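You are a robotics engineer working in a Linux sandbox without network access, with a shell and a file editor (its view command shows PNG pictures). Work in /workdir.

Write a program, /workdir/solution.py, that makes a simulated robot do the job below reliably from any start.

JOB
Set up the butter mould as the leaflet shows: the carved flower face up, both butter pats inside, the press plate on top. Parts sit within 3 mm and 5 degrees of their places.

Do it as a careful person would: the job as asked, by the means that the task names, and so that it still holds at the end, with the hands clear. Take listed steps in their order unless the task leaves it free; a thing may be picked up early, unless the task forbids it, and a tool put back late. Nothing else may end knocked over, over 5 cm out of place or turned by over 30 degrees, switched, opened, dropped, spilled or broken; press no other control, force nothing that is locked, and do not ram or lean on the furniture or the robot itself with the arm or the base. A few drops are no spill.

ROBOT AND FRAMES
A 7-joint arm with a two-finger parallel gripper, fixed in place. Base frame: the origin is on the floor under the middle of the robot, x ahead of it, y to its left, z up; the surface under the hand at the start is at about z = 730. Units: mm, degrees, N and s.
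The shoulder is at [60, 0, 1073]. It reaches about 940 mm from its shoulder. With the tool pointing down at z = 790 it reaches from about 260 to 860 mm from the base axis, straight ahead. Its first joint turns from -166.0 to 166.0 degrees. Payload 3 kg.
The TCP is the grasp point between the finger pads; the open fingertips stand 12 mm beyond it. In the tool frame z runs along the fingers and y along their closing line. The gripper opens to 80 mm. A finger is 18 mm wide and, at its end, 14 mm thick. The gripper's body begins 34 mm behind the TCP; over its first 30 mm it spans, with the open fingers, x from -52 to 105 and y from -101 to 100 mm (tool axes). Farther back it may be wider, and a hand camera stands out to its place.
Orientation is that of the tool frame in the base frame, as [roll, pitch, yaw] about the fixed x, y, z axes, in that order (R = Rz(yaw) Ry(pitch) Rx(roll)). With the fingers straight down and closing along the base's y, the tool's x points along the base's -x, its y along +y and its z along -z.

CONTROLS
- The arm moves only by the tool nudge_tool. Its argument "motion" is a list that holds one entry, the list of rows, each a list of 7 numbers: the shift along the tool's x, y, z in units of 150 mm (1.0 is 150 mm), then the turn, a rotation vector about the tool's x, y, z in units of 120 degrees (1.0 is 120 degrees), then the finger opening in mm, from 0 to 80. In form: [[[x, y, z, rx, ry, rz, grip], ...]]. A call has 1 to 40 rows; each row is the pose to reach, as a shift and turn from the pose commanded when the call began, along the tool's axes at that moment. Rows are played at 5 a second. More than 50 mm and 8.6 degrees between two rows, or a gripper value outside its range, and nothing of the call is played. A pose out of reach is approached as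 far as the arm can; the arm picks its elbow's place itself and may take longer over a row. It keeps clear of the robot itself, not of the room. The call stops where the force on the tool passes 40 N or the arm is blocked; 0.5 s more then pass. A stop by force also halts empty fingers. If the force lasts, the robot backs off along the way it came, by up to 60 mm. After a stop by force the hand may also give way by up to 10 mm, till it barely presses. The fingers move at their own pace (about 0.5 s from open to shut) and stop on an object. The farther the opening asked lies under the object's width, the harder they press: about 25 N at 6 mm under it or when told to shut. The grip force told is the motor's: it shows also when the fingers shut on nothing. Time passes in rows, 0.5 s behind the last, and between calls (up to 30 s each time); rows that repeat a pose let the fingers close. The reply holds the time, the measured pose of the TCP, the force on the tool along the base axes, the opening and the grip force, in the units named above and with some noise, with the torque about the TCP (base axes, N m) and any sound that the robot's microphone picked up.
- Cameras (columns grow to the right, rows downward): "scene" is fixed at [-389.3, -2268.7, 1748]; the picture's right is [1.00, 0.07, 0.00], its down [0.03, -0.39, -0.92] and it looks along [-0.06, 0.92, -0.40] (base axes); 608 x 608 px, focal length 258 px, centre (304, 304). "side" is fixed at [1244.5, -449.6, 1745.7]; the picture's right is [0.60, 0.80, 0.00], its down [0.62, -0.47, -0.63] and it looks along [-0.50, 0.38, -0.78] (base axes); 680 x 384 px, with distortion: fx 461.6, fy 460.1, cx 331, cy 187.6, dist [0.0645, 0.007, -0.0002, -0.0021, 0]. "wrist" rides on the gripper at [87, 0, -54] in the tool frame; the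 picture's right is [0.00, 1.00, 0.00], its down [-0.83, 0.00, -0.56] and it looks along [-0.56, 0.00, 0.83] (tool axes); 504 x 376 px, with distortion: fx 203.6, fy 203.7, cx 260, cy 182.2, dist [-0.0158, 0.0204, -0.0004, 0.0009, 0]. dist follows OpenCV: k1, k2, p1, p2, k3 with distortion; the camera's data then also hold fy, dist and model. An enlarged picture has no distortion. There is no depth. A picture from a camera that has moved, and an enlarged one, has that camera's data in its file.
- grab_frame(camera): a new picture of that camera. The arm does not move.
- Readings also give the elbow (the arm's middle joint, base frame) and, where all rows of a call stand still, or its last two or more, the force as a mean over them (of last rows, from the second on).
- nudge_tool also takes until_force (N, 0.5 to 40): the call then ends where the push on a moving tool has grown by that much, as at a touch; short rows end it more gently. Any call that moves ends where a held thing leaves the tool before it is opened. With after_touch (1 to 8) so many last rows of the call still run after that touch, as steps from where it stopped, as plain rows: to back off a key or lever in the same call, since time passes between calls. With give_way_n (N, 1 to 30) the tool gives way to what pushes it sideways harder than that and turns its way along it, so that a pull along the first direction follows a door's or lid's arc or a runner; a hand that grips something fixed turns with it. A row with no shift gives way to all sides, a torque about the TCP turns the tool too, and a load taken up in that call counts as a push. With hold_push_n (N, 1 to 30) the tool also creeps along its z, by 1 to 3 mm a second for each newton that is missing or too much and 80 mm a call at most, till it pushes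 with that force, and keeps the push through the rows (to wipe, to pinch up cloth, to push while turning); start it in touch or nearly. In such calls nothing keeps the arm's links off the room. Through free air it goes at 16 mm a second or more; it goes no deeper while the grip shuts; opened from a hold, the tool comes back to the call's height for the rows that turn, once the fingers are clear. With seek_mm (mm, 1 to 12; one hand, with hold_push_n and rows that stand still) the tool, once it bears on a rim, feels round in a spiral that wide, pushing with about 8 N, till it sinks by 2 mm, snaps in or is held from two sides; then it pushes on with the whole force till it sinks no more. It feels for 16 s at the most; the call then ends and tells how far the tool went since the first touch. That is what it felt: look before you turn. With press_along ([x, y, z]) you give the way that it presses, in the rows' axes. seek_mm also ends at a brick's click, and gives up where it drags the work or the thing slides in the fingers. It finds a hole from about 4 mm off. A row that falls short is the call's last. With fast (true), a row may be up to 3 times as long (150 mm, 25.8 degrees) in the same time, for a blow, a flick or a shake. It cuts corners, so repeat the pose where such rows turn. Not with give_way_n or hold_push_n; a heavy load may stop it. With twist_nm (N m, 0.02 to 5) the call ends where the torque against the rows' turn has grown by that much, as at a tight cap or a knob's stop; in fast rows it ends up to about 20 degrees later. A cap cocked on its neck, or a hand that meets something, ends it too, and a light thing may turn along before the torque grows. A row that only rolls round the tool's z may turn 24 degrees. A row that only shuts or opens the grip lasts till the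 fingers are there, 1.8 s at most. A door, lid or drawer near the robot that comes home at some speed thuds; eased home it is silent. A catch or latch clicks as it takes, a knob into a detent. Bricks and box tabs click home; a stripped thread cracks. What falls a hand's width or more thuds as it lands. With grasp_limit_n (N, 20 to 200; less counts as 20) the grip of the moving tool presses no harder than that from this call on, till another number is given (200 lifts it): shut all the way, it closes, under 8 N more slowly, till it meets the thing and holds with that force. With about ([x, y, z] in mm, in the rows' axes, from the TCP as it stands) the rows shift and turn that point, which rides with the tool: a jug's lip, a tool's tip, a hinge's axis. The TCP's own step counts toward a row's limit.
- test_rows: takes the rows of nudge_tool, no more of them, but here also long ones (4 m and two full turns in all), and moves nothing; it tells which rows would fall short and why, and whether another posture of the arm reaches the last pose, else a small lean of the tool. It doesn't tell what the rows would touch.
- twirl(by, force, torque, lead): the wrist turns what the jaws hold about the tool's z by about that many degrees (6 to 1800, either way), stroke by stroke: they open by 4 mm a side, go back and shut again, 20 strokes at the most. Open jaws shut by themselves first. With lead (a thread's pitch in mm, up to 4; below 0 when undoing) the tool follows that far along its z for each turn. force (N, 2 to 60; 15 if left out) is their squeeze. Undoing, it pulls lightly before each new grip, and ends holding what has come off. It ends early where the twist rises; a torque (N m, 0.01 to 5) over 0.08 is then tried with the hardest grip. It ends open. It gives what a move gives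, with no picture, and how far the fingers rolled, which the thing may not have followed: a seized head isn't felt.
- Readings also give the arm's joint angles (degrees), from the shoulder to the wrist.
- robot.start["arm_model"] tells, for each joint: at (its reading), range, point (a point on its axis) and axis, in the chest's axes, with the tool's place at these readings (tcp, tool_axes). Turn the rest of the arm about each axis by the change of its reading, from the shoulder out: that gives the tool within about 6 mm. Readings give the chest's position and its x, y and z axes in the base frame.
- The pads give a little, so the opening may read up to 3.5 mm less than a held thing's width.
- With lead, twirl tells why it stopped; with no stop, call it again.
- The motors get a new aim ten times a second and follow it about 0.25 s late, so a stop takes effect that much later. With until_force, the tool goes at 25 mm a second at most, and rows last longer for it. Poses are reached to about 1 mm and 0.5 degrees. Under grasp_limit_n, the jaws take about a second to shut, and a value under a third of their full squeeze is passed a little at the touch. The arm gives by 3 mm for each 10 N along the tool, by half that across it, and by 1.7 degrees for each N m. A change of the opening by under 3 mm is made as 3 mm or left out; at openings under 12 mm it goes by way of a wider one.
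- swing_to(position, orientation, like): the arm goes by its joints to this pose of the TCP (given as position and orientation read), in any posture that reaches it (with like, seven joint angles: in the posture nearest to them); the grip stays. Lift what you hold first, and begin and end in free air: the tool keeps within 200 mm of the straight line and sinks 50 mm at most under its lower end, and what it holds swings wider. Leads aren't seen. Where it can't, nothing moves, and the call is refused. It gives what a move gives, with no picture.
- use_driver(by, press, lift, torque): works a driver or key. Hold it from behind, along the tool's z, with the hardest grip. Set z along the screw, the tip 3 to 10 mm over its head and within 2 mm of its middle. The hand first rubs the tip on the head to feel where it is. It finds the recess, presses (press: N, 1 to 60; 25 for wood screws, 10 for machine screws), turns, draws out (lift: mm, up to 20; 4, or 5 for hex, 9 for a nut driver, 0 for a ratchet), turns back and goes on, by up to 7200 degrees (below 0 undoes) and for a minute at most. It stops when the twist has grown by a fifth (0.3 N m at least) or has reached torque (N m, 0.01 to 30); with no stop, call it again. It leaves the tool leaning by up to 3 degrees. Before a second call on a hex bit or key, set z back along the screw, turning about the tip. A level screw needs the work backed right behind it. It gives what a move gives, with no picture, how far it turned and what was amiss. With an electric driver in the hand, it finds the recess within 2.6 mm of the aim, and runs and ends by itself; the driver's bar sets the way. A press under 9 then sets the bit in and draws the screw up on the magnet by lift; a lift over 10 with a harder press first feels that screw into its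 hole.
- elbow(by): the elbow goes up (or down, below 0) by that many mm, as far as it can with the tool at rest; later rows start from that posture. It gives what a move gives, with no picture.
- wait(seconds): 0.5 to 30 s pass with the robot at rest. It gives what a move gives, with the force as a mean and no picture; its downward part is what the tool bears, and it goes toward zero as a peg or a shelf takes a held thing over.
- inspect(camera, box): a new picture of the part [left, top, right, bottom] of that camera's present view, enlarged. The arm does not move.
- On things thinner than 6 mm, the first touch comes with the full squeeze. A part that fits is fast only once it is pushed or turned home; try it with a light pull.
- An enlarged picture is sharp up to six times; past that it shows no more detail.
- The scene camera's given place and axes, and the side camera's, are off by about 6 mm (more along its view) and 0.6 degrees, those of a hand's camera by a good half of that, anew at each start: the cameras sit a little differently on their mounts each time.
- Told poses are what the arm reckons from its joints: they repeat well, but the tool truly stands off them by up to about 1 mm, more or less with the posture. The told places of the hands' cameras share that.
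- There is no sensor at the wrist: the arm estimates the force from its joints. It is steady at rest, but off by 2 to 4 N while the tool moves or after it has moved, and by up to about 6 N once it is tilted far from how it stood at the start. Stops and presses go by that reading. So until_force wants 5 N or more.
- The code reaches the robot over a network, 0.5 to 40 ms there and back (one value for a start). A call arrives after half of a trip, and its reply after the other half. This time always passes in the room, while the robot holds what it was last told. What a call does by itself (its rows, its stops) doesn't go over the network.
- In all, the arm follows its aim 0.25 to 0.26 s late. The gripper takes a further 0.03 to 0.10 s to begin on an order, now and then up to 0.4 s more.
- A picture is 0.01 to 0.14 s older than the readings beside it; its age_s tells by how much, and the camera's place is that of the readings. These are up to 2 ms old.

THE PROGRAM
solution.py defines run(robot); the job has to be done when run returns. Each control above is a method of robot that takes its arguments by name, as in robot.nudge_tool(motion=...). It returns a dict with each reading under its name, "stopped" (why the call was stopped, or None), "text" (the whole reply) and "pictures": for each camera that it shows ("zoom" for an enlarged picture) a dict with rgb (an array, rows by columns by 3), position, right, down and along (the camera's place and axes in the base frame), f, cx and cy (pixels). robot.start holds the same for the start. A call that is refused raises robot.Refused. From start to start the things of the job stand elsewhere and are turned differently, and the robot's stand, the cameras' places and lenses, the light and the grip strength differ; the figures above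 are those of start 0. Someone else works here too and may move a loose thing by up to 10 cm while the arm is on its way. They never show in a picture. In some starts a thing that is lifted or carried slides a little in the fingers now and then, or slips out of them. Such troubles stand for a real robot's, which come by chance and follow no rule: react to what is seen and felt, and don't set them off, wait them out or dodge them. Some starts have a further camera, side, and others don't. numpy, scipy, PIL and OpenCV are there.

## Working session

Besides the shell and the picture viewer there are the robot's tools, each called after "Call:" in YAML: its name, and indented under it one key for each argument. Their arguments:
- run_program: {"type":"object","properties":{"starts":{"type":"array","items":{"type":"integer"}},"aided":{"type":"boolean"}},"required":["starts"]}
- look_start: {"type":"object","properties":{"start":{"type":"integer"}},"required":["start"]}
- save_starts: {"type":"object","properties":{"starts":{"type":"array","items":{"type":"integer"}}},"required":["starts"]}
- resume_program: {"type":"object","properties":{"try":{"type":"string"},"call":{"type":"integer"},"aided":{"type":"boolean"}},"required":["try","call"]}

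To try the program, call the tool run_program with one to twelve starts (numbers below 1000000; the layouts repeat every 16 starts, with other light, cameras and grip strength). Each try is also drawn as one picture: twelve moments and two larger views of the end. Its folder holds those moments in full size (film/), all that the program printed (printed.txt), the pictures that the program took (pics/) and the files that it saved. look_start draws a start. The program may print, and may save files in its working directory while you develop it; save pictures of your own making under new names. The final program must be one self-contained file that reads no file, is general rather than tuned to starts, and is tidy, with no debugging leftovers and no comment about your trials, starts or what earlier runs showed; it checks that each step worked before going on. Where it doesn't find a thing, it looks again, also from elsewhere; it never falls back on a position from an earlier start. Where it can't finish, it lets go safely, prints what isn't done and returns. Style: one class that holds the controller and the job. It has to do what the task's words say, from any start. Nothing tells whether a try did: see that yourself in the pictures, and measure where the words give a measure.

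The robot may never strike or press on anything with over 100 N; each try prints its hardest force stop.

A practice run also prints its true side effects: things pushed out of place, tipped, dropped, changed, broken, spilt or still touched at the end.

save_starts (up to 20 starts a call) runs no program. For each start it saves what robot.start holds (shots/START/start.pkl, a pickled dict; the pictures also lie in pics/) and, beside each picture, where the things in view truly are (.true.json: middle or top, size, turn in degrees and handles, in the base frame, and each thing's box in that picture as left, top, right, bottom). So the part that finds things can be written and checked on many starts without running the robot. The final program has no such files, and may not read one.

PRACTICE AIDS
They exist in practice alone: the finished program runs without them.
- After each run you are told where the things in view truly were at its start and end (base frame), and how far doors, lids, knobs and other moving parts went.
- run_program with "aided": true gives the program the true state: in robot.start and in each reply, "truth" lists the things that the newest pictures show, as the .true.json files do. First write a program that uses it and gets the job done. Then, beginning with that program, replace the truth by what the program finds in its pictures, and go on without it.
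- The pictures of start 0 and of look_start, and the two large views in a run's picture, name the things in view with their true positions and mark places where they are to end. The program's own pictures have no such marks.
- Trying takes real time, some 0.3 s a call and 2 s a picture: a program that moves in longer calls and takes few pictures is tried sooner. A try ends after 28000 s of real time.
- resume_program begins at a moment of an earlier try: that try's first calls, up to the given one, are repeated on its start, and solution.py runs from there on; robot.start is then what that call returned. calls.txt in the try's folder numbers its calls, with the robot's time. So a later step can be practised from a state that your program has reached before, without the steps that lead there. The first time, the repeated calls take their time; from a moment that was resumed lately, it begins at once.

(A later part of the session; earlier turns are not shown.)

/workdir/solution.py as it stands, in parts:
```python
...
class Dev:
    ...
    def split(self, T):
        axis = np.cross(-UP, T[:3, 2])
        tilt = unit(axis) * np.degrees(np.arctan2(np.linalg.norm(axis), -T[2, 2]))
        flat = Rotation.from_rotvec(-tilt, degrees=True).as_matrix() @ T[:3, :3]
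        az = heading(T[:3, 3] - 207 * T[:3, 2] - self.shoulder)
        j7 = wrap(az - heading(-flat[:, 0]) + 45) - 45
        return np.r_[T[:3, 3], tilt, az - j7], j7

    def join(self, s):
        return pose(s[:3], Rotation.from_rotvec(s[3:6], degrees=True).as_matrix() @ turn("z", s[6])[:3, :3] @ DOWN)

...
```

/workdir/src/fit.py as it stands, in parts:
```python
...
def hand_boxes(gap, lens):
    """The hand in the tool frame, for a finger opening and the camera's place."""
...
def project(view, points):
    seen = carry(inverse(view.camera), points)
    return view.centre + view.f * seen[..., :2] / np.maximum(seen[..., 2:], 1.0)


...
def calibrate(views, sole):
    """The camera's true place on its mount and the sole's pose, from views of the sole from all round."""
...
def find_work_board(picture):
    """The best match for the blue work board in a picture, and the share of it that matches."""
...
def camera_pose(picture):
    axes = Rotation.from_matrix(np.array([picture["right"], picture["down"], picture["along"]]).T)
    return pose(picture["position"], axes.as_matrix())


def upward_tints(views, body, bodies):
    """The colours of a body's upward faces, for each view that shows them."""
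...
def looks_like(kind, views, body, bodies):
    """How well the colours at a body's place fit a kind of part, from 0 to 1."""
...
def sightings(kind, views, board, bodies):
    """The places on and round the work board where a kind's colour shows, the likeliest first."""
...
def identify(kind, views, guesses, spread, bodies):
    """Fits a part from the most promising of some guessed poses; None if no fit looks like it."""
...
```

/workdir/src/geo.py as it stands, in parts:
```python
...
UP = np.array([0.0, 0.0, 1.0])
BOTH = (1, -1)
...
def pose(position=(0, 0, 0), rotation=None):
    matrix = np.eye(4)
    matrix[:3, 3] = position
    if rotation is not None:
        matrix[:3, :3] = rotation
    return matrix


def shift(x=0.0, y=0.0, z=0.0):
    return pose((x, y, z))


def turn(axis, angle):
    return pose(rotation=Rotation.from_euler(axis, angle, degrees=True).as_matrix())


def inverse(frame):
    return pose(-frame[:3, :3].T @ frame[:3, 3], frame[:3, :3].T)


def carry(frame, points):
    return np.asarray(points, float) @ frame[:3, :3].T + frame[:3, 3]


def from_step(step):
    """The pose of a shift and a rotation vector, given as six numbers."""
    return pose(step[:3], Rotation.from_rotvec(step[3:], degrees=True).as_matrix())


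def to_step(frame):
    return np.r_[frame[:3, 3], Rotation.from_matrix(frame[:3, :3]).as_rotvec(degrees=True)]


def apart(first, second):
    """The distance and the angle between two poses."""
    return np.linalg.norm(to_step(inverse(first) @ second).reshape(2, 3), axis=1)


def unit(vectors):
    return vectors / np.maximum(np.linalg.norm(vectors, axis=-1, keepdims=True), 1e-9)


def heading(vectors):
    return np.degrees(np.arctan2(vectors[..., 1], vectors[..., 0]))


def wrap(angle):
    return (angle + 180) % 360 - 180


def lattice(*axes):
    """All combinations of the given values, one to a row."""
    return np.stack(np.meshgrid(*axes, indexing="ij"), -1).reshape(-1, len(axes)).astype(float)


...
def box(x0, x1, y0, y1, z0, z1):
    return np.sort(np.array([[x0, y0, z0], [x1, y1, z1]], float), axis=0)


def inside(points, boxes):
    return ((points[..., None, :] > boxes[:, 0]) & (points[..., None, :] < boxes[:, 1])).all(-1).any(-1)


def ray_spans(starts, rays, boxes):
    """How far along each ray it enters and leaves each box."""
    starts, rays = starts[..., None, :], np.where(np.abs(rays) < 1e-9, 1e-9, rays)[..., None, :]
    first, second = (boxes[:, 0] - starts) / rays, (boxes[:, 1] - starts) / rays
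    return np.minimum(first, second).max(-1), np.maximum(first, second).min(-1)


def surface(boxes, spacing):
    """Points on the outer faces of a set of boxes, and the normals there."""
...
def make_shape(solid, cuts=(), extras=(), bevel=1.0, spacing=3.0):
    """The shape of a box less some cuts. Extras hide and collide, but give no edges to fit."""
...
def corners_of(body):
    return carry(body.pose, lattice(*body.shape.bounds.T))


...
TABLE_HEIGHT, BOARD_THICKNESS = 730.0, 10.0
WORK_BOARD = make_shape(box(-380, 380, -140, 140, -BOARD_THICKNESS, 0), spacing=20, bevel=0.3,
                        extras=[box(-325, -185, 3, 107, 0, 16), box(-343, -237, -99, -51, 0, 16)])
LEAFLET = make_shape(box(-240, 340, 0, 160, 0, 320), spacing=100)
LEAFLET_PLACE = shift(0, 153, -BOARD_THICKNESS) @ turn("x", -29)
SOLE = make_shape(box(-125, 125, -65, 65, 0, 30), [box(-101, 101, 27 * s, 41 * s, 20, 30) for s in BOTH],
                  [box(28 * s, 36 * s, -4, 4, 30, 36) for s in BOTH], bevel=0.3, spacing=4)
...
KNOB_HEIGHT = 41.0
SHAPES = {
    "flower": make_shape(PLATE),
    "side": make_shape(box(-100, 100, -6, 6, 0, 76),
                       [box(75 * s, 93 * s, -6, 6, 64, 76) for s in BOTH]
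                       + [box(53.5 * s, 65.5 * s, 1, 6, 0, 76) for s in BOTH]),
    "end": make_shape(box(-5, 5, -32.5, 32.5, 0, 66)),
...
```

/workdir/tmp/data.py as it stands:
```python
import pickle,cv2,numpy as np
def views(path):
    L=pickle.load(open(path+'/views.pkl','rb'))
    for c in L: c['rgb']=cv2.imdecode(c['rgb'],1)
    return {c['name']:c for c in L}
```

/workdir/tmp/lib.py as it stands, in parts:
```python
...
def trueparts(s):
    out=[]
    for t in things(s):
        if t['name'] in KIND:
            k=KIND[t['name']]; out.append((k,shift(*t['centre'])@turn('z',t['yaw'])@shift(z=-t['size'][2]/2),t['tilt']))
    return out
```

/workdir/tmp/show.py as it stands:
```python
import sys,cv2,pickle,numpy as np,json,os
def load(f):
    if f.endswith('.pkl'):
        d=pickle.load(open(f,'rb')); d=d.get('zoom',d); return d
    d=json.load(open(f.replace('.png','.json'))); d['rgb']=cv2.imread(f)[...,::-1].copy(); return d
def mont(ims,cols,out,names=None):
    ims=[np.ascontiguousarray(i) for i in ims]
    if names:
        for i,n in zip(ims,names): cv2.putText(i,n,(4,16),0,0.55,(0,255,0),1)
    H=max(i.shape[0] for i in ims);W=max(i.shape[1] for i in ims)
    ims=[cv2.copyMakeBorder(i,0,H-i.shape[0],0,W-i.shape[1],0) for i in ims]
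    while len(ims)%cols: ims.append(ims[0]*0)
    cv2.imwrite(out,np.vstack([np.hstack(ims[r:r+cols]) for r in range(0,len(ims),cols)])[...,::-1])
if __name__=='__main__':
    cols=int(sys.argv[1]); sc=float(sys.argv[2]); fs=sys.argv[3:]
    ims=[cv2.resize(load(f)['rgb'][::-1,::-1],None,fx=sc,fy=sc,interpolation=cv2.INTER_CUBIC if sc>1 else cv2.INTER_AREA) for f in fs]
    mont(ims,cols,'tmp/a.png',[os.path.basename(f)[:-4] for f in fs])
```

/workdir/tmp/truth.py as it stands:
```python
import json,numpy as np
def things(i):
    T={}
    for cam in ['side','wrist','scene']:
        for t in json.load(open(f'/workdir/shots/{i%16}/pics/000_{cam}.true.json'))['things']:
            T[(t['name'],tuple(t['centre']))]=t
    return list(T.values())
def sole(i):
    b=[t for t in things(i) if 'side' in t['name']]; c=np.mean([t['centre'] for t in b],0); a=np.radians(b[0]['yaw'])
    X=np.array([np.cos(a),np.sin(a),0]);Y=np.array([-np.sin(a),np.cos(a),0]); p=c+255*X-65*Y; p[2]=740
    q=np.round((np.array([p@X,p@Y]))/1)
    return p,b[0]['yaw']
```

```bash
cd /workdir && cat > src/plan.py <<'E'

# ---------------------------------------------------------------- the arm's reach

DOWN = np.diag([-1.0, 1.0, -1.0])
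FLANGE, WRIST_OFFSET, FULL_STRETCH, ROLL_RANGE = 207.0, 88.0, 711.0, (-200.0, 114.0)


def posture(tools, shoulder):
    """For tool poses: coordinates to move by, the last joint's angle and the arm's stretch.

    The coordinates are the position, the tilt, and a yaw that never jumps within the joint's range.
    """
    axis = tools[..., :3, 2]
    tilt = unit(np.cross(-UP, axis)) * np.degrees(np.arccos(np.clip(-axis[..., 2:], -1, 1)))
    hub = tools[..., :3, 3] - FLANGE * axis - shoulder
    front = Rotation.from_rotvec(-tilt, degrees=True).apply(-tools[..., :3, 0])
    roll = wrap(heading(hub) - heading(front) + 45) - 45
    wrist = hub - WRIST_OFFSET * unit(hub - (hub * axis).sum(-1, keepdims=True) * axis)
    coordinates = np.concatenate([tools[..., :3, 3], tilt, (heading(hub) - roll)[..., None]], -1)
    return Record(coordinates=coordinates, roll=roll, stretch=np.linalg.norm(wrist, axis=-1))


def strain(tools, shoulder):
    """A cost that grows near the arm's limits and is infinite past them."""
    arm = posture(tools, shoulder)
    spare_roll = np.minimum(arm.roll - ROLL_RANGE[0], ROLL_RANGE[1] - arm.roll)
    spare_reach = FULL_STRETCH - arm.stretch
    cost = np.maximum(1 - spare_roll / 30, 0) + 1.5 * np.maximum(1 - spare_reach / 15, 0)
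    return np.where((spare_roll < 0) | (spare_reach < 0) | (arm.stretch < 230), np.inf, cost)


def route(start, end, shoulder, stride):
    """Poses from one to another, at most a stride and a few degrees apart."""
    first, last = (posture(tool, shoulder).coordinates for tool in (start, end))
    way = last - first
    angle = np.linalg.norm(way[3:6]) + abs(way[6])
    count = int(np.ceil(max(np.linalg.norm(way[:3]) / stride, angle / min(stride / 4, 8), 1)))
    return [from_step(at[:6]) @ turn("z", at[6]) @ pose(rotation=DOWN) for at in np.linspace(first, last, count + 1)[1:]]


# ---------------------------------------------------------------- free space

MAP_CORNER, MAP_SIZE = np.array([-700, -520]), (1400, 1000)


def height_map(board, bodies):
    """The height of the highest thing over each square mm on and round the work board."""
    heights = np.full(MAP_SIZE, -BOARD_THICKNESS, np.float32)
    for body in bodies:
        corners = carry(inverse(board), corners_of(body))[:, :2] - MAP_CORNER
        low, high = (np.clip(np.rint(end), 0, MAP_SIZE).astype(int) for end in (corners.min(0), corners.max(0) + 1))
        to_body, above = inverse(body.pose) @ board, 500
        starts = carry(to_body, lattice(*map(np.arange, low + MAP_CORNER, high + MAP_CORNER), [above]))
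        enter, leave = ray_spans(starts.astype(np.float32), -to_body[:3, 2].astype(np.float32),
                                 body.shape.boxes.astype(np.float32))
        patch = heights[low[0]:high[0], low[1]:high[1]]
        np.maximum(patch, np.where(enter < leave, above - enter, -np.inf).max(1).reshape(patch.shape), out=patch)
    return Record(board=board, heights=heights)


def widened(ground, margin):
    """A height map in which everything is wider by a margin."""
    disc = cv2.getStructuringElement(cv2.MORPH_ELLIPSE if margin < 10 else cv2.MORPH_RECT, (2 * margin + 1,) * 2)
    return Record(board=ground.board, heights=cv2.dilate(ground.heights, disc))


def headroom(ground, frames, points):
    """For each frame, the least height over the ground of the points that ride with it."""
    frames = (inverse(ground.board) @ frames).astype(np.float32)
    placed = frames[..., :3, :3] @ points.T.astype(np.float32) + frames[..., :3, 3:]
    x, y = (np.clip(np.rint(placed[..., k, :]) - MAP_CORNER[k], 0, MAP_SIZE[k] - 1).astype(int) for k in (0, 1))
    return (placed[..., 2, :] - ground.heights[x, y]).min(-1)


def hand_points(gap, lens):
    """Points on the hand's outside, closer together on its lower end."""
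    boxes = hand_boxes(gap, lens)
    fine, coarse = surface(boxes, 9)[0], surface(boxes, 25)[0]
    return np.vstack([fine[fine[:, 2] > -60], coarse[coarse[:, 2] <= -60]])


# ---------------------------------------------------------------- grips

# The ways to hold each part: the closing line, the width there, and the middle of that width.
X, Y, Z = np.eye(3)
HOLDS = {
    "flower": [(Y, 54, 0)],
    "side": [(Y, 12, 0), (Z, 76, 38)],
    "end": [(X, 10, 0), (Y, 65, 0), (Z, 66, 33)],
    "clamp": [(X, 16, 0), (Z, 28, 38)],
    "pat": [(Y, 50, 0), (X, 49, 0), (Z, 42, 21)],
    "press": [(turn("z", angle)[:3, 0], 30, 0) for angle in range(0, 180, 30)],
}
PAD = lattice(np.linspace(-7.5, 7.5, 6), [0], np.linspace(-5, 10.5, 9))


def grips_for(kind, hold, up):
    """Tool poses in a part's frame for one hold, coming from about the given side, and their costs."""
    shape, (closing, width, middle) = SHAPES[kind], hold
    across = np.cross(closing, up)
    if kind == "press":
        places = np.array([(KNOB_HEIGHT - 1) * Z])
    else:
        half, top = np.ptp(shape.bounds @ across) / 2, (shape.bounds @ up).max()
        sideways = np.arange(0, half - 4, 7)
        places = middle * closing + shape.middle @ across * across + lattice(
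            np.r_[-sideways[:0:-1], sideways], top + np.r_[3:-12:-1.5, -12:-38:-5]) @ [across, up]
    pitches = np.arange(-60, 61, 7.5)
    turns = Rotation.from_rotvec(pitches[:, None] * closing, degrees=True).as_matrix()
    grips = np.tile(np.eye(4), (len(places), len(pitches), 2, 1, 1))
    grips[..., :3, :3] = turns[:, None] @ [np.c_[-s * across, s * closing, -up] for s in BOTH]
    grips[..., :3, 3] = places[:, None, None]
    grips = grips.reshape(-1, 4, 4)
    pads = (grips[:, :3, :3] @ PAD.T + grips[:, :3, 3:]).transpose(0, 2, 1)
    core = shape.bounds + np.array([[1], [-1]]) * shape.bevel * (1 - np.abs(closing))
    if kind == "press":
        cover = np.ones(len(grips))
    else:
        faces = [pads + s * (width / 2 - 0.5) * closing for s in BOTH]
        cover = np.min([(inside(face, shape.boxes) & inside(face, core[None])).mean(1) for face in faces], axis=0)
    lever = np.abs((grips[:, :3, 3] - shape.middle) @ across)
    depth = (shape.bounds @ up).max() - grips[:, :3, 3] @ up
    pitch = np.degrees(np.arccos(np.clip(-grips[:, :3, 2] @ up, -1, 1)))
    cost = 4 * (1 - cover) + lever / 25 + pitch / 15 + np.abs(depth - 14) / 40
    return grips[cover > 0.27], cost[cover > 0.27]


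def upward_axis(place):
    """The axis of a frame that points up the most, with its sign."""
    axis = np.abs(place[2, :3]).argmax()
    return np.eye(3)[axis] * np.sign(place[2, axis])


def plan_transfer(part, targets, before, after, shoulder, lens):
    """The best way to take a part from where it is to one of some target poses; None if there is none.

    Before and after are the height maps with and without the part.
    """
    up, best = upward_axis(part.pose), Record(cost=np.inf)
    grounds = [(widened(ground, 2), widened(ground, 7)) for ground in (before, after)]
    leans = (0, 3, -3, 5, -5, 7, -7) if part.racked else (0,)
    for hold, target, lean in product(HOLDS[part.kind], targets, leans):
        closing, width, _ = hold
        if max(abs(closing @ part.pose[2, :3]), abs(closing @ target[2, :3])) > 0.5 or abs(lean) > best.cost:
            continue
        grips, costs = grips_for(part.kind, hold, up)
        start = part.pose @ from_step(np.r_[0, 0, 0, lean * np.cross(closing, up)])
        ends = [start @ grips, target @ grips]
        costs = costs + abs(lean) + sum(np.maximum(strain(tools, shoulder), strain(shift(z=70) @ tools, shoulder))
                                        + np.abs(posture(tools, shoulder).roll) / 300 for tools in ends)
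        gaps = [[(min(width + room + 2.4 * abs(lean), 80), cost) for room, cost in ((24, 0), (14, 0.3), (8, 1.2))],
                [(min(width + room, 80), cost) for room, cost in ((12, 0), (7, 0.3))]]
        hands = [[hand_points(gap, lens) for gap, _ in options] for options in gaps]
        order = np.argsort(costs)
        for batch in np.array_split(order, len(order) // 300 + 1):
            if not costs[batch[0]] < best.cost:
                break
            extras = []
            for tools, (tight, loose), options, points in zip(ends, grounds, gaps, hands):
                extras.append([np.where(headroom(tight, tools[batch], hand) > 1.2, cost, np.inf)
                               + (headroom(loose, tools[batch], hand[hand[:, 2] < -10]) < 5)
                               for (_, cost), hand in zip(options, points)])
            totals = costs[batch] + sum(np.min(extra, axis=0) for extra in extras)
            at = totals.argmin()
            if totals[at] < best.cost:
                before_gap, after_gap = (options[np.argmin(extra, axis=0)[at]][0] for options, extra in zip(gaps, extras))
                best = Record(cost=totals[at], part=part, target=target, grip=grips[batch[at]], tool=ends[0][batch[at]],
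                              width=width, opening=before_gap, release=after_gap)
    return best if np.isfinite(best.cost) else None

E
cat > src/job.py <<'E'

# ---------------------------------------------------------------- the job

# The leaflet's steps, each with its seats in the mould's frame.
STEPS = {
    "flower": [shift(z=30)],
    "side": [shift(0, 34, 20) @ turn("z", 180), shift(0, -34, 20)],
    "end": [shift(59.5 * s, 0, 30) for s in BOTH],
    "clamp": [shift(84 * s, 0, 60) for s in BOTH],
    "pat": [shift(26.5 * s, 0, 44) for s in BOTH],
    "press": [shift(z=86)],
}
NAMES = {"flower": "flower plate", "side": "side board", "end": "end board", "clamp": "clamp",
         "pat": "butter pat", "press": "press plate"}
ENTRY = {"flower": 6, "side": 10, "end": 66, "clamp": 28, "pat": 52, "press": 10}
PAT_FALL = 22.0
RACK_SLOTS = {"side": [shift(-255, y, 2) @ turn("z", yaw) for y in (27, 83) for yaw in (0, 180)],
              "end": [shift(x, -75, 2) for x in (-262, -318)]}
TOUCH = 7.0


def alike(kind):
    """The turns that leave a part as it was."""
    return [np.eye(4)] if kind == "side" else [np.eye(4), turn("z", 180)]


class ButterMould:
    """Holds what is known of the work place, moves the arm and does the job.

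    A step that goes wrong raises RuntimeError; the job then takes stock and goes on from what it sees.
    """

    def __init__(self, robot):
        self.robot, start = robot, robot.start
        self.read(start)
        self.aim, self.opening = self.tool, 80.0
        picture = start["pictures"]["wrist"]
        self.lens = Record(f=picture["f"], centre=np.array([picture["cx"], picture["cy"]]),
                           size=np.array(picture["rgb"].shape[1::-1]))
        self.mount, self.mount_error = inverse(self.tool) @ camera_pose(picture), np.eye(4)
        self.shoulder = np.array(start["chest position"]) + start["arm_model"]["point"][0] @ np.array(start["chest axes"])
        self.sole_tint = np.zeros(3, np.float32)
        self.board = self.sole = self.held = self.grip = None
        self.parts = []

    # ------------------------------------------------------------ moving

    def read(self, reply):
        self.tool = pose(reply["position"], Rotation.from_euler("xyz", reply["orientation"], degrees=True).as_matrix())
        self.gap = reply["finger_gap"]

    def play(self, path, touch=None):
        """Plays a short path in one call. Returns whether a touch ended it."""
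        rows = [[*(to_step(inverse(self.aim) @ at) / ([150] * 3 + [120] * 3)).tolist(), float(self.opening)] for at in path]
        limit = {"until_force": touch} if touch else {}
        reply = self.robot.nudge_tool(motion=[rows + rows[-1:]], **limit)
        self.read(reply)
        distance, angle = apart(path[-1], self.tool)
        self.aim = self.tool if reply["stopped"] or distance > 2.5 or angle > 1.5 else path[-1]
        if self.held and ("left the tool" in str(reply["stopped"]) or self.gap < self.opening + 1):
            self.parts.remove(self.held)
            name, self.held = NAMES[self.held.kind], None
            raise RuntimeError(f"the {name} slipped out of the fingers")
        if reply["stopped"] and not touch:
            raise RuntimeError(f"the arm was stopped: {reply['stopped']}")
        if not reply["stopped"] and (distance > 6 or angle > 3):
            raise RuntimeError("the arm fell short of a pose")
        return bool(reply["stopped"])

    def move(self, *targets, stride=35.0, touch=None):
        """Goes straight from pose to pose. Returns whether a touch ended the way."""
        path = []
        for start, end in zip([self.aim, *targets], targets):
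            path += route(start, end, self.shoulder, stride)
        return any(self.play(path[at:at + 20], touch) for at in range(0, len(path), 20))

    def feel(self, target, stride=5.0):
        """Moves slowly by what the measured pose lacks of the target. Returns whether it touched."""
        return self.move(target @ inverse(self.tool) @ self.aim, stride=stride, touch=TOUCH)

    def set_opening(self, opening):
        self.opening = opening
        self.play([self.aim] * 4)

    def travel(self, target):
        """Goes to a pose over everything in the way, and slowly down where the pose is near things."""
        points = hand_points(max(self.gap, self.opening), self.mount[:3, 3])
        if self.held:
            points = np.vstack([points, carry(self.grip, self.held.shape.skin)])
        way = np.array([self.aim, *route(self.aim, target, self.shoulder, 12)])
        ground = widened(self.ground(self.held), 20)
        np.maximum(ground.heights, 54, out=ground.heights)
        safe = (way[:, 2, 3] - headroom(ground, way, points)).max() + (18 if self.held else 30)
        start, end = (shift(z=max(safe - at[2, 3], 0)) @ at for at in (self.aim, target))
        self.move(start, end, stride=25 if self.held else 40)
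        if end[2, 3] > target[2, 3] + 0.5 and self.move(target, stride=10, touch=TOUCH):
            raise RuntimeError("something was in the way")

    # ------------------------------------------------------------ seeing

    def bodies(self, *left_out):
        """Everything known to stand on the table."""
        known = [self.board, Record(shape=LEAFLET, pose=self.board.pose @ LEAFLET_PLACE), self.sole, *self.parts]
        return [body for body in known if body and not any(body is other for other in left_out)]

    def ground(self, *left_out):
        return height_map(self.board.pose, self.bodies(*left_out))

    def picture(self, points=None):
        """A wrist picture, enlarged to hold just the given points."""
        size = self.lens.size
        middle, half = size / 2, size / 2
        if points is not None:
            view = Record(camera=self.tool @ self.mount @ self.mount_error, f=self.lens.f, centre=self.lens.centre)
            pixels = np.clip(project(view, points), 0, size)
            half = size / 2 * np.clip(((np.ptp(pixels, axis=0) + 40) / size).max(), 0.25, 1)
            middle = np.clip((pixels.min(0) + pixels.max(0)) / 2, half, size - half)
        part = np.rint(np.r_[middle - half, middle + half]).astype(int).tolist()
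        return self.robot.inspect(camera="wrist", box=part)["pictures"]["zoom"]

    def look(self, points):
        """A view of the given points from where the hand is."""
        picture = self.picture(points)
        rgb, told = picture["rgb"].astype(np.float32), camera_pose(picture)
        red, green, blue = np.log(cv2.GaussianBlur(rgb, (0, 0), 1.2) + 4).transpose(2, 0, 1)
        hand = hand_boxes(self.gap, self.mount[:3, 3])[:-1] + [[-1.0], [1.0]]
        if self.held:
            self.held.pose = self.tool @ self.grip
        return Record(told=told, camera=told @ self.mount_error, f=picture["f"],
                      centre=np.array([picture["cx"], picture["cy"]]) - 0.5, image=cv2.GaussianBlur(rgb, (0, 0), 0.9),
                      tints=np.dstack([red - green, blue - green, green]) - self.sole_tint,
                      hand=Record(pose=self.tool, shape=Record(boxes=hand, bounds=np.array([hand[:, 0].min(0), hand[:, 1].max(0)]))))

    def face(self, point, roll, distance, slant, pitch=0):
        """Brings the camera to look at a point, from a side given by the last joint's angle."""
        outward = point - self.shoulder
        yaw = turn("z", heading(outward) - roll)
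        sight = carry(yaw @ turn("y", -slant), -UP)
        tool = pose(point - distance * sight) @ yaw @ pose(rotation=DOWN) @ turn("y", pitch) @ pose(-self.mount[:3, 3])
        ground, points = widened(self.ground(), 25), hand_points(80, self.mount[:3, 3])
        for _ in range(60):
            if posture(tool, self.shoulder).stretch > FULL_STRETCH - 15:
                tool = pose(-10 * unit(tool[:3, 3] - self.shoulder)) @ tool
            elif headroom(ground, tool, points) < 30:
                tool = shift(z=10) @ tool
        self.travel(tool)

    def find_mould(self):
        """Finds the work board and the sole, and with the sole the camera's true place on the hand."""
        board, match = find_work_board(self.robot.start["pictures"]["wrist"])
        for bearing in (0, 45, -45, 90, -90):
            if match < 0.1:
                self.move(turn("z", bearing) @ pose((400, 0, TABLE_HEIGHT + 380), DOWN))
                board, match = find_work_board(self.picture())
            if match < 0.1:
                continue
            self.board = Record(shape=WORK_BOARD, pose=board)
            self.parts = [Record(shape=make_shape(box(-450, 450, -250, 150, 0, 90), spacing=100), pose=board)]
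            self.face(board[:3, 3], 0, 400, 25)
            board, match = find_work_board(self.picture())[0], 0
            view = self.look(carry(board, lattice((-200, 200), (-140, 140), [0])))
            sole = fit([view], SOLE, board @ shift(y=-10), (15, 15, 3, 0.5, 0.5, 3), [])
            if sole.support < 0.6:
                continue
            self.board.pose, views = board, []
            for roll, slant, pitch in ((0, 45, -20), (80, 50, -25), (70, 10, 15), (-90, 50, -25), (-90, 0, 25), (-175, 15, 0)):
                self.face(carry(sole.pose, 30 * UP), roll, 260, slant, pitch)
                views.append(self.look(corners_of(sole)))
            result, self.parts = calibrate(views, sole.pose), []
            if result:
                self.mount_error, sole.pose = result
                for view in views:
                    view.camera = view.told @ self.mount_error
                self.sole, self.board.pose = sole, sole.pose @ shift(y=10)
                self.sole_tint = np.median(np.vstack(upward_tints(views, sole, [])), axis=0)
                return
        raise RuntimeError("the mould's sole was not found")

    def level(self, part, views):
        """Lays a part's pose flat on what it stands on, if the views agree with that."""
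        lean = np.cross(part.pose[:3, :3] @ upward_axis(part.pose), UP)
        frame = pose(carry(part.pose, part.shape.middle))
        flat = frame @ from_step(np.r_[0, 0, 0, np.degrees(lean)]) @ inverse(frame) @ part.pose
        foot = corners_of(Record(shape=part.shape, pose=flat))[:, 2].min() - self.board.pose[2, 3]
        lack = min((height - foot for height in ((2,) if part.racked else (-BOARD_THICKNESS, 0, 30))), key=abs)
        if np.linalg.norm(lean) < 0.08 and abs(lack) < 5:
            found = fit(views, part.shape, shift(z=lack) @ flat, (2, 2, 0.4, 0.2, 0.2, 2), self.bodies(part), frame)
            if found.support > part.support - 0.1:
                part.pose = found.pose

    def confirm(self, part, views, spread):
        """Fits a known part anew. Returns whether it is still there, or None if the views don't show it."""
        others = self.bodies(part)
        found = fit(views, part.shape, part.pose, spread, others, pose(carry(part.pose, part.shape.middle)))
        if found.points < 20:
            return None
        if found.support < 0.6 or looks_like(part.kind, views, found, others) < 0.25:
            return False
        part.pose, part.support = found.pose, found.support
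        return True

    def discover(self, kind, views):
        """Looks in the views for one more part of a kind. Returns whether it found one."""
        bodies, board = self.bodies(), self.board.pose
        free = [board @ slot for slot in RACK_SLOTS.get(kind, [])
                if all(apart(board @ slot, part.pose)[0] > 20 for part in self.parts)]
        found = identify(kind, views, free, (5, 5, 1, 1.5, 1.5, 2), bodies) if free else None
        racked = found is not None
        for place in [] if racked else sightings(kind, views, board, bodies):
            guesses = [pose(place - 2 * UP) @ turn("z", yaw) for yaw in range(0, 180, 15)]
            other = identify(kind, views, guesses, (9, 9, 4, 4, 4, 6), bodies)
            if other and (not found or other.score > found.score):
                found = other
            if found and found.score > 1.1:
                break
        if found:
            found.kind, found.racked, found.seat = kind, racked, None
            self.parts.append(found)
            self.level(found, views)
        return found is not None

    def lacking(self):
        return [kind for kind, seats in STEPS.items() if sum(part.kind == kind for part in self.parts) < len(seats)]

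    def survey(self, near, thorough=False):
        """Looks round the work board, first near a point, until every part is accounted for."""
        views = []
        zones = sorted(carry(self.board.pose, lattice((-270, 0, 270), [-35], [25])), key=lambda at: np.linalg.norm(at - near))
        for middle in zones:
            fresh = []
            for roll in (70, -15, -110):
                self.face(middle, roll, 350, 20)
                fresh.append(self.look(carry(pose(middle) @ pose(rotation=self.board.pose[:3, :3]), lattice((-200, 200), (-200, 200), [0]))))
            views += fresh
            for part in [part for part in self.parts if np.linalg.norm(part.pose[:3, 3] - middle) < 260]:
                if part.seat is None and self.confirm(part, fresh, (3, 3, 2, 2, 2, 3)) is False:
                    self.parts.remove(part)
            if thorough and middle is not zones[-1]:
                continue
            for kind in sorted(STEPS, key=("side", "end", "pat", "clamp", "flower", "press").index):
                while kind in self.lacking() and self.discover(kind, views):
                    pass
            if not self.lacking():
                return

    # ------------------------------------------------------------ taking and placing

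    def plan(self, part, targets):
        return plan_transfer(part, targets, self.ground(), self.ground(part), self.shoulder, self.mount[:3, 3])

    def seat_targets(self, kind, seat):
        lift = shift(z=PAT_FALL if kind == "pat" else 0)
        return [lift @ self.sole.pose @ STEPS[kind][seat] @ turned for turned in alike(kind)]

    def seated(self, *kinds):
        return [part for part in self.parts if part.seat is not None and part.kind in kinds]

    def open_seats(self, kind):
        return [seat for seat in range(len(STEPS[kind])) if all(part.seat != seat for part in self.seated(kind))]

    def choose(self, kind):
        """The next part of a kind and its seat, such that the other one is served well too."""
        loose, seats = [part for part in self.parts if part.kind == kind and part.seat is None], self.open_seats(kind)
        if not loose:
            raise RuntimeError(f"a {NAMES[kind]} was not found")
        plans = {(index, seat): self.plan(part, self.seat_targets(kind, seat))
                 for (index, part), seat in product(enumerate(loose), seats)}
        costs = {pair: plan.cost if plan else 100 for pair, plan in plans.items()}
        pairs = min((list(enumerate(order)) for order in permutations(seats, len(loose))),
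                    key=lambda pairs: sum(costs[pair] for pair in pairs))
        pair = min(pairs, key=costs.get)
        if not plans[pair]:
            raise RuntimeError(f"there is no way to take the {NAMES[kind]}")
        return plans[pair], pair[1]

    def pick(self, plan, targets):
        """Looks at a part from close by, takes it and lifts it clear. Returns the plan as carried out."""
        part, name = plan.part, NAMES[plan.part.kind]
        self.opening = 80.0
        for _ in range(3):
            hover = shift(z=corners_of(part)[:, 2].max() + 55 - plan.tool[2, 3]) @ plan.tool
            self.travel(hover)
            views = [self.look(corners_of(part))]
            if not self.confirm(part, views, (4, 4, 2, 3, 3, 3)):
                self.parts.remove(part)
                raise RuntimeError(f"the {name} is no longer where it was")
            self.level(part, views)
            earlier, plan = plan, self.plan(part, targets)
            if not plan:
                raise RuntimeError(f"there is no way to take the {name}")
            if (apart(earlier.tool, plan.tool) < (25, 20)).all():
                break
        else:
            raise RuntimeError(f"the {name} gave no steady sight")
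        away = unit(UP - (UP @ plan.tool[:3, 1]) * plan.tool[:3, 1])
        above = pose((corners_of(part)[:, 2].max() + 25 - plan.tool[2, 3]) * away) @ plan.tool
        self.opening = plan.opening
        self.move(above, stride=15)
        if self.feel(pose(3 * away) @ plan.tool) or self.feel(plan.tool):
            raise RuntimeError(f"the hand met something on its way to the {name}")
        self.set_opening(max(plan.width - 8, 0))
        if abs(self.gap - plan.width) > 3:
            self.set_opening(plan.opening)
            raise RuntimeError(f"the fingers missed the {name}")
        self.held, self.grip = part, inverse(plan.grip)
        rise = ENTRY[part.kind] + 5 if part.seat is not None else 18
        self.move(pose(rise * away) @ self.aim, stride=4)
        part.racked, part.seat = False, None
        return plan

    def see_grip(self, view):
        """Measures how the held part lies in the hand."""
        part, others = self.held, self.bodies(self.held)
        free = 1.5 if part.kind == "press" else 0.4
        fits = [fit([view], part.shape, self.tool @ self.grip, (slide, 0.6, slide, free, pitch, free), others, self.tool)
                for slide, pitch in ((1.5, 1.5), (6, 10))]
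        found = fits[1] if fits[1].support > fits[0].support + 0.06 else fits[0]
        if found.support < 0.5:
            raise RuntimeError(f"the {NAMES[part.kind]} could not be made out in the hand")
        part.pose, self.grip = found.pose, inverse(self.tool) @ found.pose

    def see_mould(self, view):
        """Follows the sole, and all that sits on it, to where a view shows it."""
        others = self.bodies(self.sole)
        found = fit([view], SOLE, self.sole.pose, (1, 1, 0.5, 0.1, 0.1, 0.4), others, self.sole.pose)
        if found.points < 30:
            return
        if found.support < 0.5:
            raise RuntimeError("the sole is no longer where it was")
        for body in [*self.seated(*STEPS), self.sole]:
            body.pose = found.pose @ inverse(self.sole.pose) @ body.pose

    def true_seat(self, kind, seat):
        """A seat's pose, fitted to the boards that already stand round it."""
        nominal = self.sole.pose @ STEPS[kind][seat]
        if kind in ("flower", "side"):
            return shift(z=0) @ nominal @ shift(y=-0.2 if kind == "side" else 0)
        along = [STEPS[kind][seat][0, 3]] if kind in ("end", "clamp") else [-59.5, 59.5]
        meant, seen = [], []
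        for board in self.seated("side"):
            for x in along:
                board_seat = STEPS["side"][board.seat]
                point = (x * board_seat[0, 0], 0, 76)
                meant.append(carry(self.sole.pose @ board_seat, point))
                seen.append(carry(board.pose, point))
        meant, seen = (np.array(points)[:, :2] @ [1, 1j] for points in (meant, seen))
        angle = np.angle(np.vdot(meant - meant.mean(), seen - seen.mean()), deg=True)
        return (shift(seen.mean().real, seen.mean().imag) @ turn("z", angle)
                @ shift(-meant.mean().real, -meant.mean().imag) @ nominal)

    def see_work(self, kind, seat):
        """Measures the held part and its seat in one picture; returns the seat's pose."""
        self.held.pose = self.tool @ self.grip
        view = self.look(np.vstack([corners_of(self.held), corners_of(self.sole)]))
        self.see_grip(view)
        self.see_mould(view)
        for board in self.seated("side") if kind != "side" else []:
            if self.confirm(board, [view], (0.7, 0.7, 0.3, 0.2, 0.2, 0.3)) is False:
                raise RuntimeError("a side board is out of place")
        return self.true_seat(kind, seat)

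    def insert(self, plan, seat):
        """Lowers the held part into its seat by touch, and tries again a little aside where it catches."""
        part, kind = self.held, self.held.kind
        turned = min(alike(kind), key=lambda turned: apart(self.true_seat(kind, seat) @ turned, plan.target)[1])
        entry = ENTRY[kind]
        self.travel(shift(z=entry + 20) @ self.true_seat(kind, seat) @ turned @ inverse(self.grip))
        for aside in ((0, 0), (0, 0), (0, 0.7), (0, -0.7), (0.8, 0), (-0.8, 0), (0, 1.4), (0, -1.4)):
            for height in (entry + 6, entry + 3):
                goal = self.see_work(kind, seat) @ shift(*aside) @ turned @ inverse(self.grip)
                touched = self.feel(shift(z=height) @ goal)
            last = -2.5
            if kind == "pat":
                last = 1.5 - headroom(widened(self.ground(part), 1), goal, hand_points(plan.release, self.mount[:3, 3]))
            for height in (entry + 1.5, entry - 4, last):
                touched = touched or self.feel(shift(z=height) @ goal)
            if self.tool[2, 3] - goal[2, 3] < max(last, 0) + 2.5:
                return
            self.move(shift(z=goal[2, 3] + entry + 10 - self.aim[2, 3]) @ self.aim, stride=5)
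        raise RuntimeError(f"the {NAMES[kind]} would not go in")

    def let_go(self, opening):
        """Opens the fingers and draws them up and away from the part."""
        part, self.held = self.held, None
        part.pose = self.tool @ self.grip
        self.set_opening(opening)
        rise = corners_of(part)[:, 2].max() + 20 - self.aim[2, 3]
        self.move(shift(z=rise) @ self.aim, stride=6)
        self.opening = 80.0
        self.move(shift(z=45) @ self.aim, stride=15)

    def misfit(self, part, seat):
        """How far a part is from a seat, in mm and degrees."""
        middle = pose(part.shape.middle)
        return min((apart(self.sole.pose @ STEPS[part.kind][seat] @ turned @ middle, part.pose @ middle)
                    for turned in alike(part.kind)), key=lambda error: error[1])

    def install(self, kind):
        """Puts one more part of a kind in its place and checks that it sits there."""
        plan, seat = self.choose(kind)
        part = plan.part
        plan = self.pick(plan, self.seat_targets(kind, seat))
        self.insert(plan, seat)
        self.let_go(plan.release)
        part.pose = shift(z=(self.sole.pose @ STEPS[kind][seat])[2, 3] - part.pose[2, 3]) @ part.pose
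        views = [self.look(corners_of(self.sole))]
        self.face(carry(part.pose, part.shape.middle), posture(self.aim, self.shoulder).roll * 0.5 - 40, 230, 20)
        views.append(self.look(corners_of(self.sole)))
        self.see_mould(views[-1])
        if not self.confirm(part, views, (2, 2, 2, 2, 2, 2)):
            self.parts.remove(part)
            raise RuntimeError(f"the {NAMES[kind]} was not seen in its place")
        if (self.misfit(part, seat) > (3, 5)).any():
            raise RuntimeError(f"the {NAMES[kind]} does not sit in its place")
        part.seat = seat

    def work(self):
        self.find_mould()
        self.survey(carry(self.board.pose, (-270, 0, 0)), thorough=True)
        for kind in STEPS:
            while self.open_seats(kind):
                self.install(kind)


def run(robot):
    ButterMould(robot).work()
E
cat > src/dev.py <<'E'


# ================================================================ development logging
import pickle, time, traceback
np.set_printoptions(precision=2, suppress=True, linewidth=220)
_log = open("log.txt", "w")
_rec = dict(views=[], fits=[])
def LOG(*a):
    print(*a, file=_log, flush=True)
_names = {id(v): k for k, v in SHAPES.items()}
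_names[id(SOLE)] = "sole"
_fit = fit
_job = None
def rel(T):
    return to_step(inverse(_job.sole.pose) @ T) if _job.sole else to_step(T)
def fit(views, shape, expected, spread, bodies, frame=None):
    r = _fit(views, shape, expected, spread, bodies, frame)
    ids = [v.id for v in views]
    _rec["fits"].append(dict(views=ids, name=_names.get(id(shape)), pose=r.pose.copy(), expected=expected.copy(), support=r.support, spread=spread,
                             frame=frame, bodies=[(_names.get(id(b.shape)), b.pose.copy()) for b in bodies]))
    LOG(f"      fit#{len(_rec['fits'])-1}", _names.get(id(shape)), "v", ids if len(ids) < 4 else f"{ids[0]}..{ids[-1]}", rel(r.pose), "d", to_step(inverse(expected) @ r.pose), f"s={r.support:.2f} n={r.points}")
    return r
def _wrap(name, show=lambda s, a, r: ""):
    f = getattr(ButterMould, name)
    def g(self, *a, **k):
        LOG(f"> {name}", *[x for x in a if isinstance(x, (str, int, float))], f"t={self.time:.0f}")
        try:
            r = f(self, *a, **k)
        except Exception as e:
            LOG(f"! {name}: {e!r}")
            raise
        t = show(self, a, r)
        if t: LOG(f"< {name}", t)
        return r
    setattr(ButterMould, name, g)
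def _plan(p):
    return "none" if not p else f"{p.part.kind} cost={p.cost:.2f} grip={to_step(p.grip @ pose(rotation=DOWN))} w={p.width} open={p.opening} rel={p.release} target={rel(p.target)}"
for _n, _s in dict(find_mould=lambda s, a, r: f"{to_step(s.sole.pose)} E={to_step(s.mount_error)} tint={s.sole_tint}",
                   survey=lambda s, a, r: "".join(f"\n   {p.kind} {rel(p.pose)} seat={p.seat} racked={p.racked}" for p in s.parts),
                   discover=lambda s, a, r: f"{r}" + (f" {rel(s.parts[-1].pose)} s={s.parts[-1].support:.2f} c={s.parts[-1].colour:.2f}" if r else ""),
                   plan=lambda s, a, r: _plan(r), pick=lambda s, a, r: f"gap={s.gap}", insert=lambda s, a, r: f"held at {rel(s.tool @ s.grip)}",
                   see_work=lambda s, a, r: f"seat {rel(r)} grip {to_step(inverse(s.grip) @ pose(rotation=DOWN))}", let_go=lambda s, a, r: "",
                   misfit=lambda s, a, r: f"{r}", install=lambda s, a, r: "ok").items():
    _wrap(_n, _s)
_read = ButterMould.read
def read(self, reply):
    _read(self, reply); self.time = reply["time"]; self.reply = reply
ButterMould.read = read
_play = ButterMould.play
def play(self, path, touch=None):
    try:
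        return _play(self, path, touch)
    finally:
        r = self.reply; p = posture(self.tool, self.shoulder)
        LOG("    play", len(path), "T" if touch else "", rel(self.tool)[:3], "err", to_step(inverse(path[-1]) @ self.tool), f"gap={self.gap} g={r['grasp_force']} F={r['contact_force']} roll={p.roll:.0f} str={p.stretch:.0f} J={[round(j) for j in r['joint angles']]}", r["stopped"] or "",
            *[l for l in r["text"].split("\n") if l.startswith(("sound", "heard")) or "reach" in l])
ButterMould.play = play
_picture, _look = ButterMould.picture, ButterMould.look
def picture(self, points=None):
    self.last = _picture(self, points); return self.last
def look(self, points):
    v = _look(self, points); v.id = len(_rec["views"])
    d = dict(self.last); d["rgb"] = cv2.imencode(".png", d["rgb"])[1]
    _rec["views"].append(dict(d, tool=self.tool, gap=self.gap))
    return v
ButterMould.picture, ButterMould.look = picture, look
def run(robot):
    global _job
    _job = ButterMould(robot); t = time.process_time()
    try:
        _job.work()
    except Exception as e:
        LOG(traceback.format_exc()); print("FAILED", repr(e))
    _rec.update(E=_job.mount_error, tint=_job.sole_tint, sole=_job.sole and _job.sole.pose, mount=_job.mount, board=_job.board and _job.board.pose)
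    pickle.dump(_rec, open("rec.pkl", "wb"))
    print("seated", sum(p.seat is not None for p in _job.parts if hasattr(p, "seat")), "views", len(_rec["views"]), f"time {_job.time:.0f} cpu {time.process_time() - t:.0f}")
E
cat > build.sh <<'E'
#!/bin/bash
cd /workdir; cat src/geo.py src/fit.py src/plan.py src/job.py > solution.py
[ "$1" = final ] || cat src/dev.py >> solution.py
python3 -c "import ast;ast.parse(open('solution.py').read())"
E
chmod +x build.sh; ./build.sh
cat > tmp/t9.py <<'E'
from lib import *
exec(open('src/job.py').read())
sh=np.array([60,0,1073.]); lens=np.array([87,0,-54.])
for s in range(16):
    p,a=truesole(s); M=pose(p)@turn('z',a); B=M@shift(y=10)
    parts=[Record(kind=k,shape=SHAPES[k],pose=T,racked=k in('side','end'),seat=None) for k,T,_ in trueparts(s) if k!='sole']
    J=ButterMould.__new__(ButterMould); J.board=Record(shape=WORK_BOARD,pose=B); J.sole=Record(shape=SOLE,pose=M); J.parts=parts; J.shoulder=sh; J.mount=pose(lens)
    print('start',s,len(parts))
    for k in STEPS:
        while J.open_seats(k):
            t=time.time()
            try: p,seat=J.choose(k)
            except RuntimeError as e: print('   ',e); break
            lean=apart(p.part.pose@p.grip,p.tool)[1]
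            if p.cost>4.2 or lean>0.1 or s==0: print('   ',k,seat,'cost %.1f'%p.cost,'grip',p.grip[:3,3],'pitch %.0f'%np.degrees(np.arccos(-p.grip[2,2])),'lean %.0f'%lean,p.opening,p.release,[(int(q.roll),int(q.stretch)) for q in (posture(p.tool,sh),posture(p.target@p.grip,sh))],'%.1fs'%(time.time()-t))
            p.part.pose=M@STEPS[k][seat]; p.part.seat=seat; p.part.racked=False
E
python3 tmp/t9.py
```

```text
start 0 10
    flower 0 cost 3.5 grip [ 7.   0.  15.5] pitch 8 lean 0 78.0 66 [(0, 697), (-89, 607)] 0.7s
    side 0 cost 1.3 grip [ 0.  0. 67.] pitch 0 lean 0 36.0 24 [(-67, 698), (93, 638)] 4.5s
    side 1 cost 7.4 grip [77.  0. 59.] pitch 30 lean 0 36.0 24 [(-81, 710), (-102, 587)] 1.7s
    end 0 cost 0.2 grip [ 0.  0. 54.] pitch 0 lean 0 34.0 22 [(29, 636), (-1, 603)] 2.6s
    end 1 cost 0.2 grip [ 0.  0. 54.] pitch 0 lean 0 34.0 22 [(25, 610), (8, 610)] 0.6s
    clamp 0 cost 1.7 grip [ 0.   0.  50.5] pitch 0 lean 0 40.0 28 [(12, 616), (-3, 603)] 2.4s
    clamp 1 cost 1.8 grip [ 0.   0.  50.5] pitch 0 lean 0 40.0 28 [(47, 484), (10, 613)] 0.6s
    pat 0 cost 3.1 grip [ 0.   0.  43.5] pitch 0 lean 0 73.0 61 [(-5, 569), (1, 602)] 3.8s
    pat 1 cost 3.5 grip [ 0.   0.  43.5] pitch 0 lean 0 73.0 61 [(-140, 622), (5, 605)] 1.0s
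    press 0 cost 1.3 grip [ 0.  0. 40.] pitch 15 lean 0 54.0 42 [(24, 695), (-60, 576)] 0.9s
start 1 10
    side 1 cost 5.5 grip [35.   0.  65.5] pitch 30 lean 0 36.0 24 [(-71, 710), (-90, 539)] 1.2s
start 2 10
start 3 10
    flower 0 cost 4.9 grip [ 0.  0. 14.] pitch 0 lean 0 62.0 66 [(79, 680), (-82, 580)] 0.9s
start 4 10
    there is no way to take the flower plate
    side 0 cost 4.7 grip [21.  0. 64.] pitch 30 lean 0 26.0 24 [(-69, 696), (110, 686)] 5.3s
    side 1 cost 13.2 grip [91.  0. 59.] pitch 30 lean 5 48.0 24 [(-76, 710), (-94, 574)] 1.7s
start 5 10
    there is no way to take the flower plate
start 6 10
start 7 10
start 8 10
    flower 0 cost 4.9 grip [ 0.  0. 14.] pitch 0 lean 0 62.0 66 [(83, 673), (-78, 588)] 0.6s
    side 1 cost 5.4 grip [21.   0.  65.5] pitch 38 lean 0 36.0 24 [(-72, 710), (-91, 541)] 1.0s
start 9 10
    there is no way to take the flower plate
start 10 10
    there is no way to take the flower plate
start 11 10
    there is no way to take the flower plate
start 12 10
start 13 10
start 14 10
    there is no way to take the flower plate
    side 1 cost 7.9 grip [91.  0. 54.] pitch 30 lean 0 36.0 24 [(-72, 710), (-91, 541)] 1.4s
start 15 10
    there is no way to take the flower plate
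```

```bash
cd /workdir && cat > tmp/t10.py <<'E'
from lib import *
exec(open('src/job.py').read())
sh=np.array([60,0,1073.]); lens=np.array([87,0,-54.])
ims=[];nm=[]
for s in (4,5,9,10,11,14,15,3):
    p,a=truesole(s); M=pose(p)@turn('z',a); B=M@shift(y=10)
    parts=[Record(kind=k,shape=SHAPES[k],pose=T,racked=k in('side','end'),seat=None) for k,T,_ in trueparts(s) if k!='sole']
    J=ButterMould.__new__(ButterMould); J.board=Record(shape=WORK_BOARD,pose=B); J.sole=Record(shape=SOLE,pose=M); J.parts=parts; J.shoulder=sh; J.mount=pose(lens)
    g=J.ground(); f=[p for p in parts if p.kind=='flower'][0]
    tool=f.pose@pose((0,0,14),DOWN)
    print(s,carry(inverse(B),f.pose[:3,3]),posture(tool,sh).stretch)
    im=cv2.applyColorMap(np.clip((g.heights+10)*3.5,0,255).astype(np.uint8),cv2.COLORMAP_VIRIDIS)[...,::-1].copy()
    P=carry(tool,hand_points(62,lens)); q=carry(inverse(B),P); i=np.rint(q[:,:2]-MAP_CORNER).astype(int); bad=q[:,2]-widened(g,2).heights[i[:,0],i[:,1]]<1.2
    for (x,y),b,z in zip(i,bad,q[:,2]):
        if z<55 or b: cv2.circle(im,(int(y),int(x)),2 if b else 1,(255,0,0) if b else (255,255,255),-1)
    ims.append(im[750:1150,320:760].transpose(1,0,2)[::-1]); nm.append(str(s))
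mont(ims,4,'tmp/a.png',nm)
E
python3 tmp/t10.py
```

```text
4 [202.  90.   0.] 713.2772707091458
5 [212. 108.   0.] 663.5102844628036
9 [225.  95.   0.] 641.0605537646115
10 [108. 127.   0.] 648.9605437171259
11 [149.11 127.48   0.  ] 718.3474044882389
14 [ 36.68 116.16   0.  ] 717.6932192330665
15 [178. 122.   0.] 644.8008387984108
3 [214.52  79.75   0.  ] 680.301222740805
```

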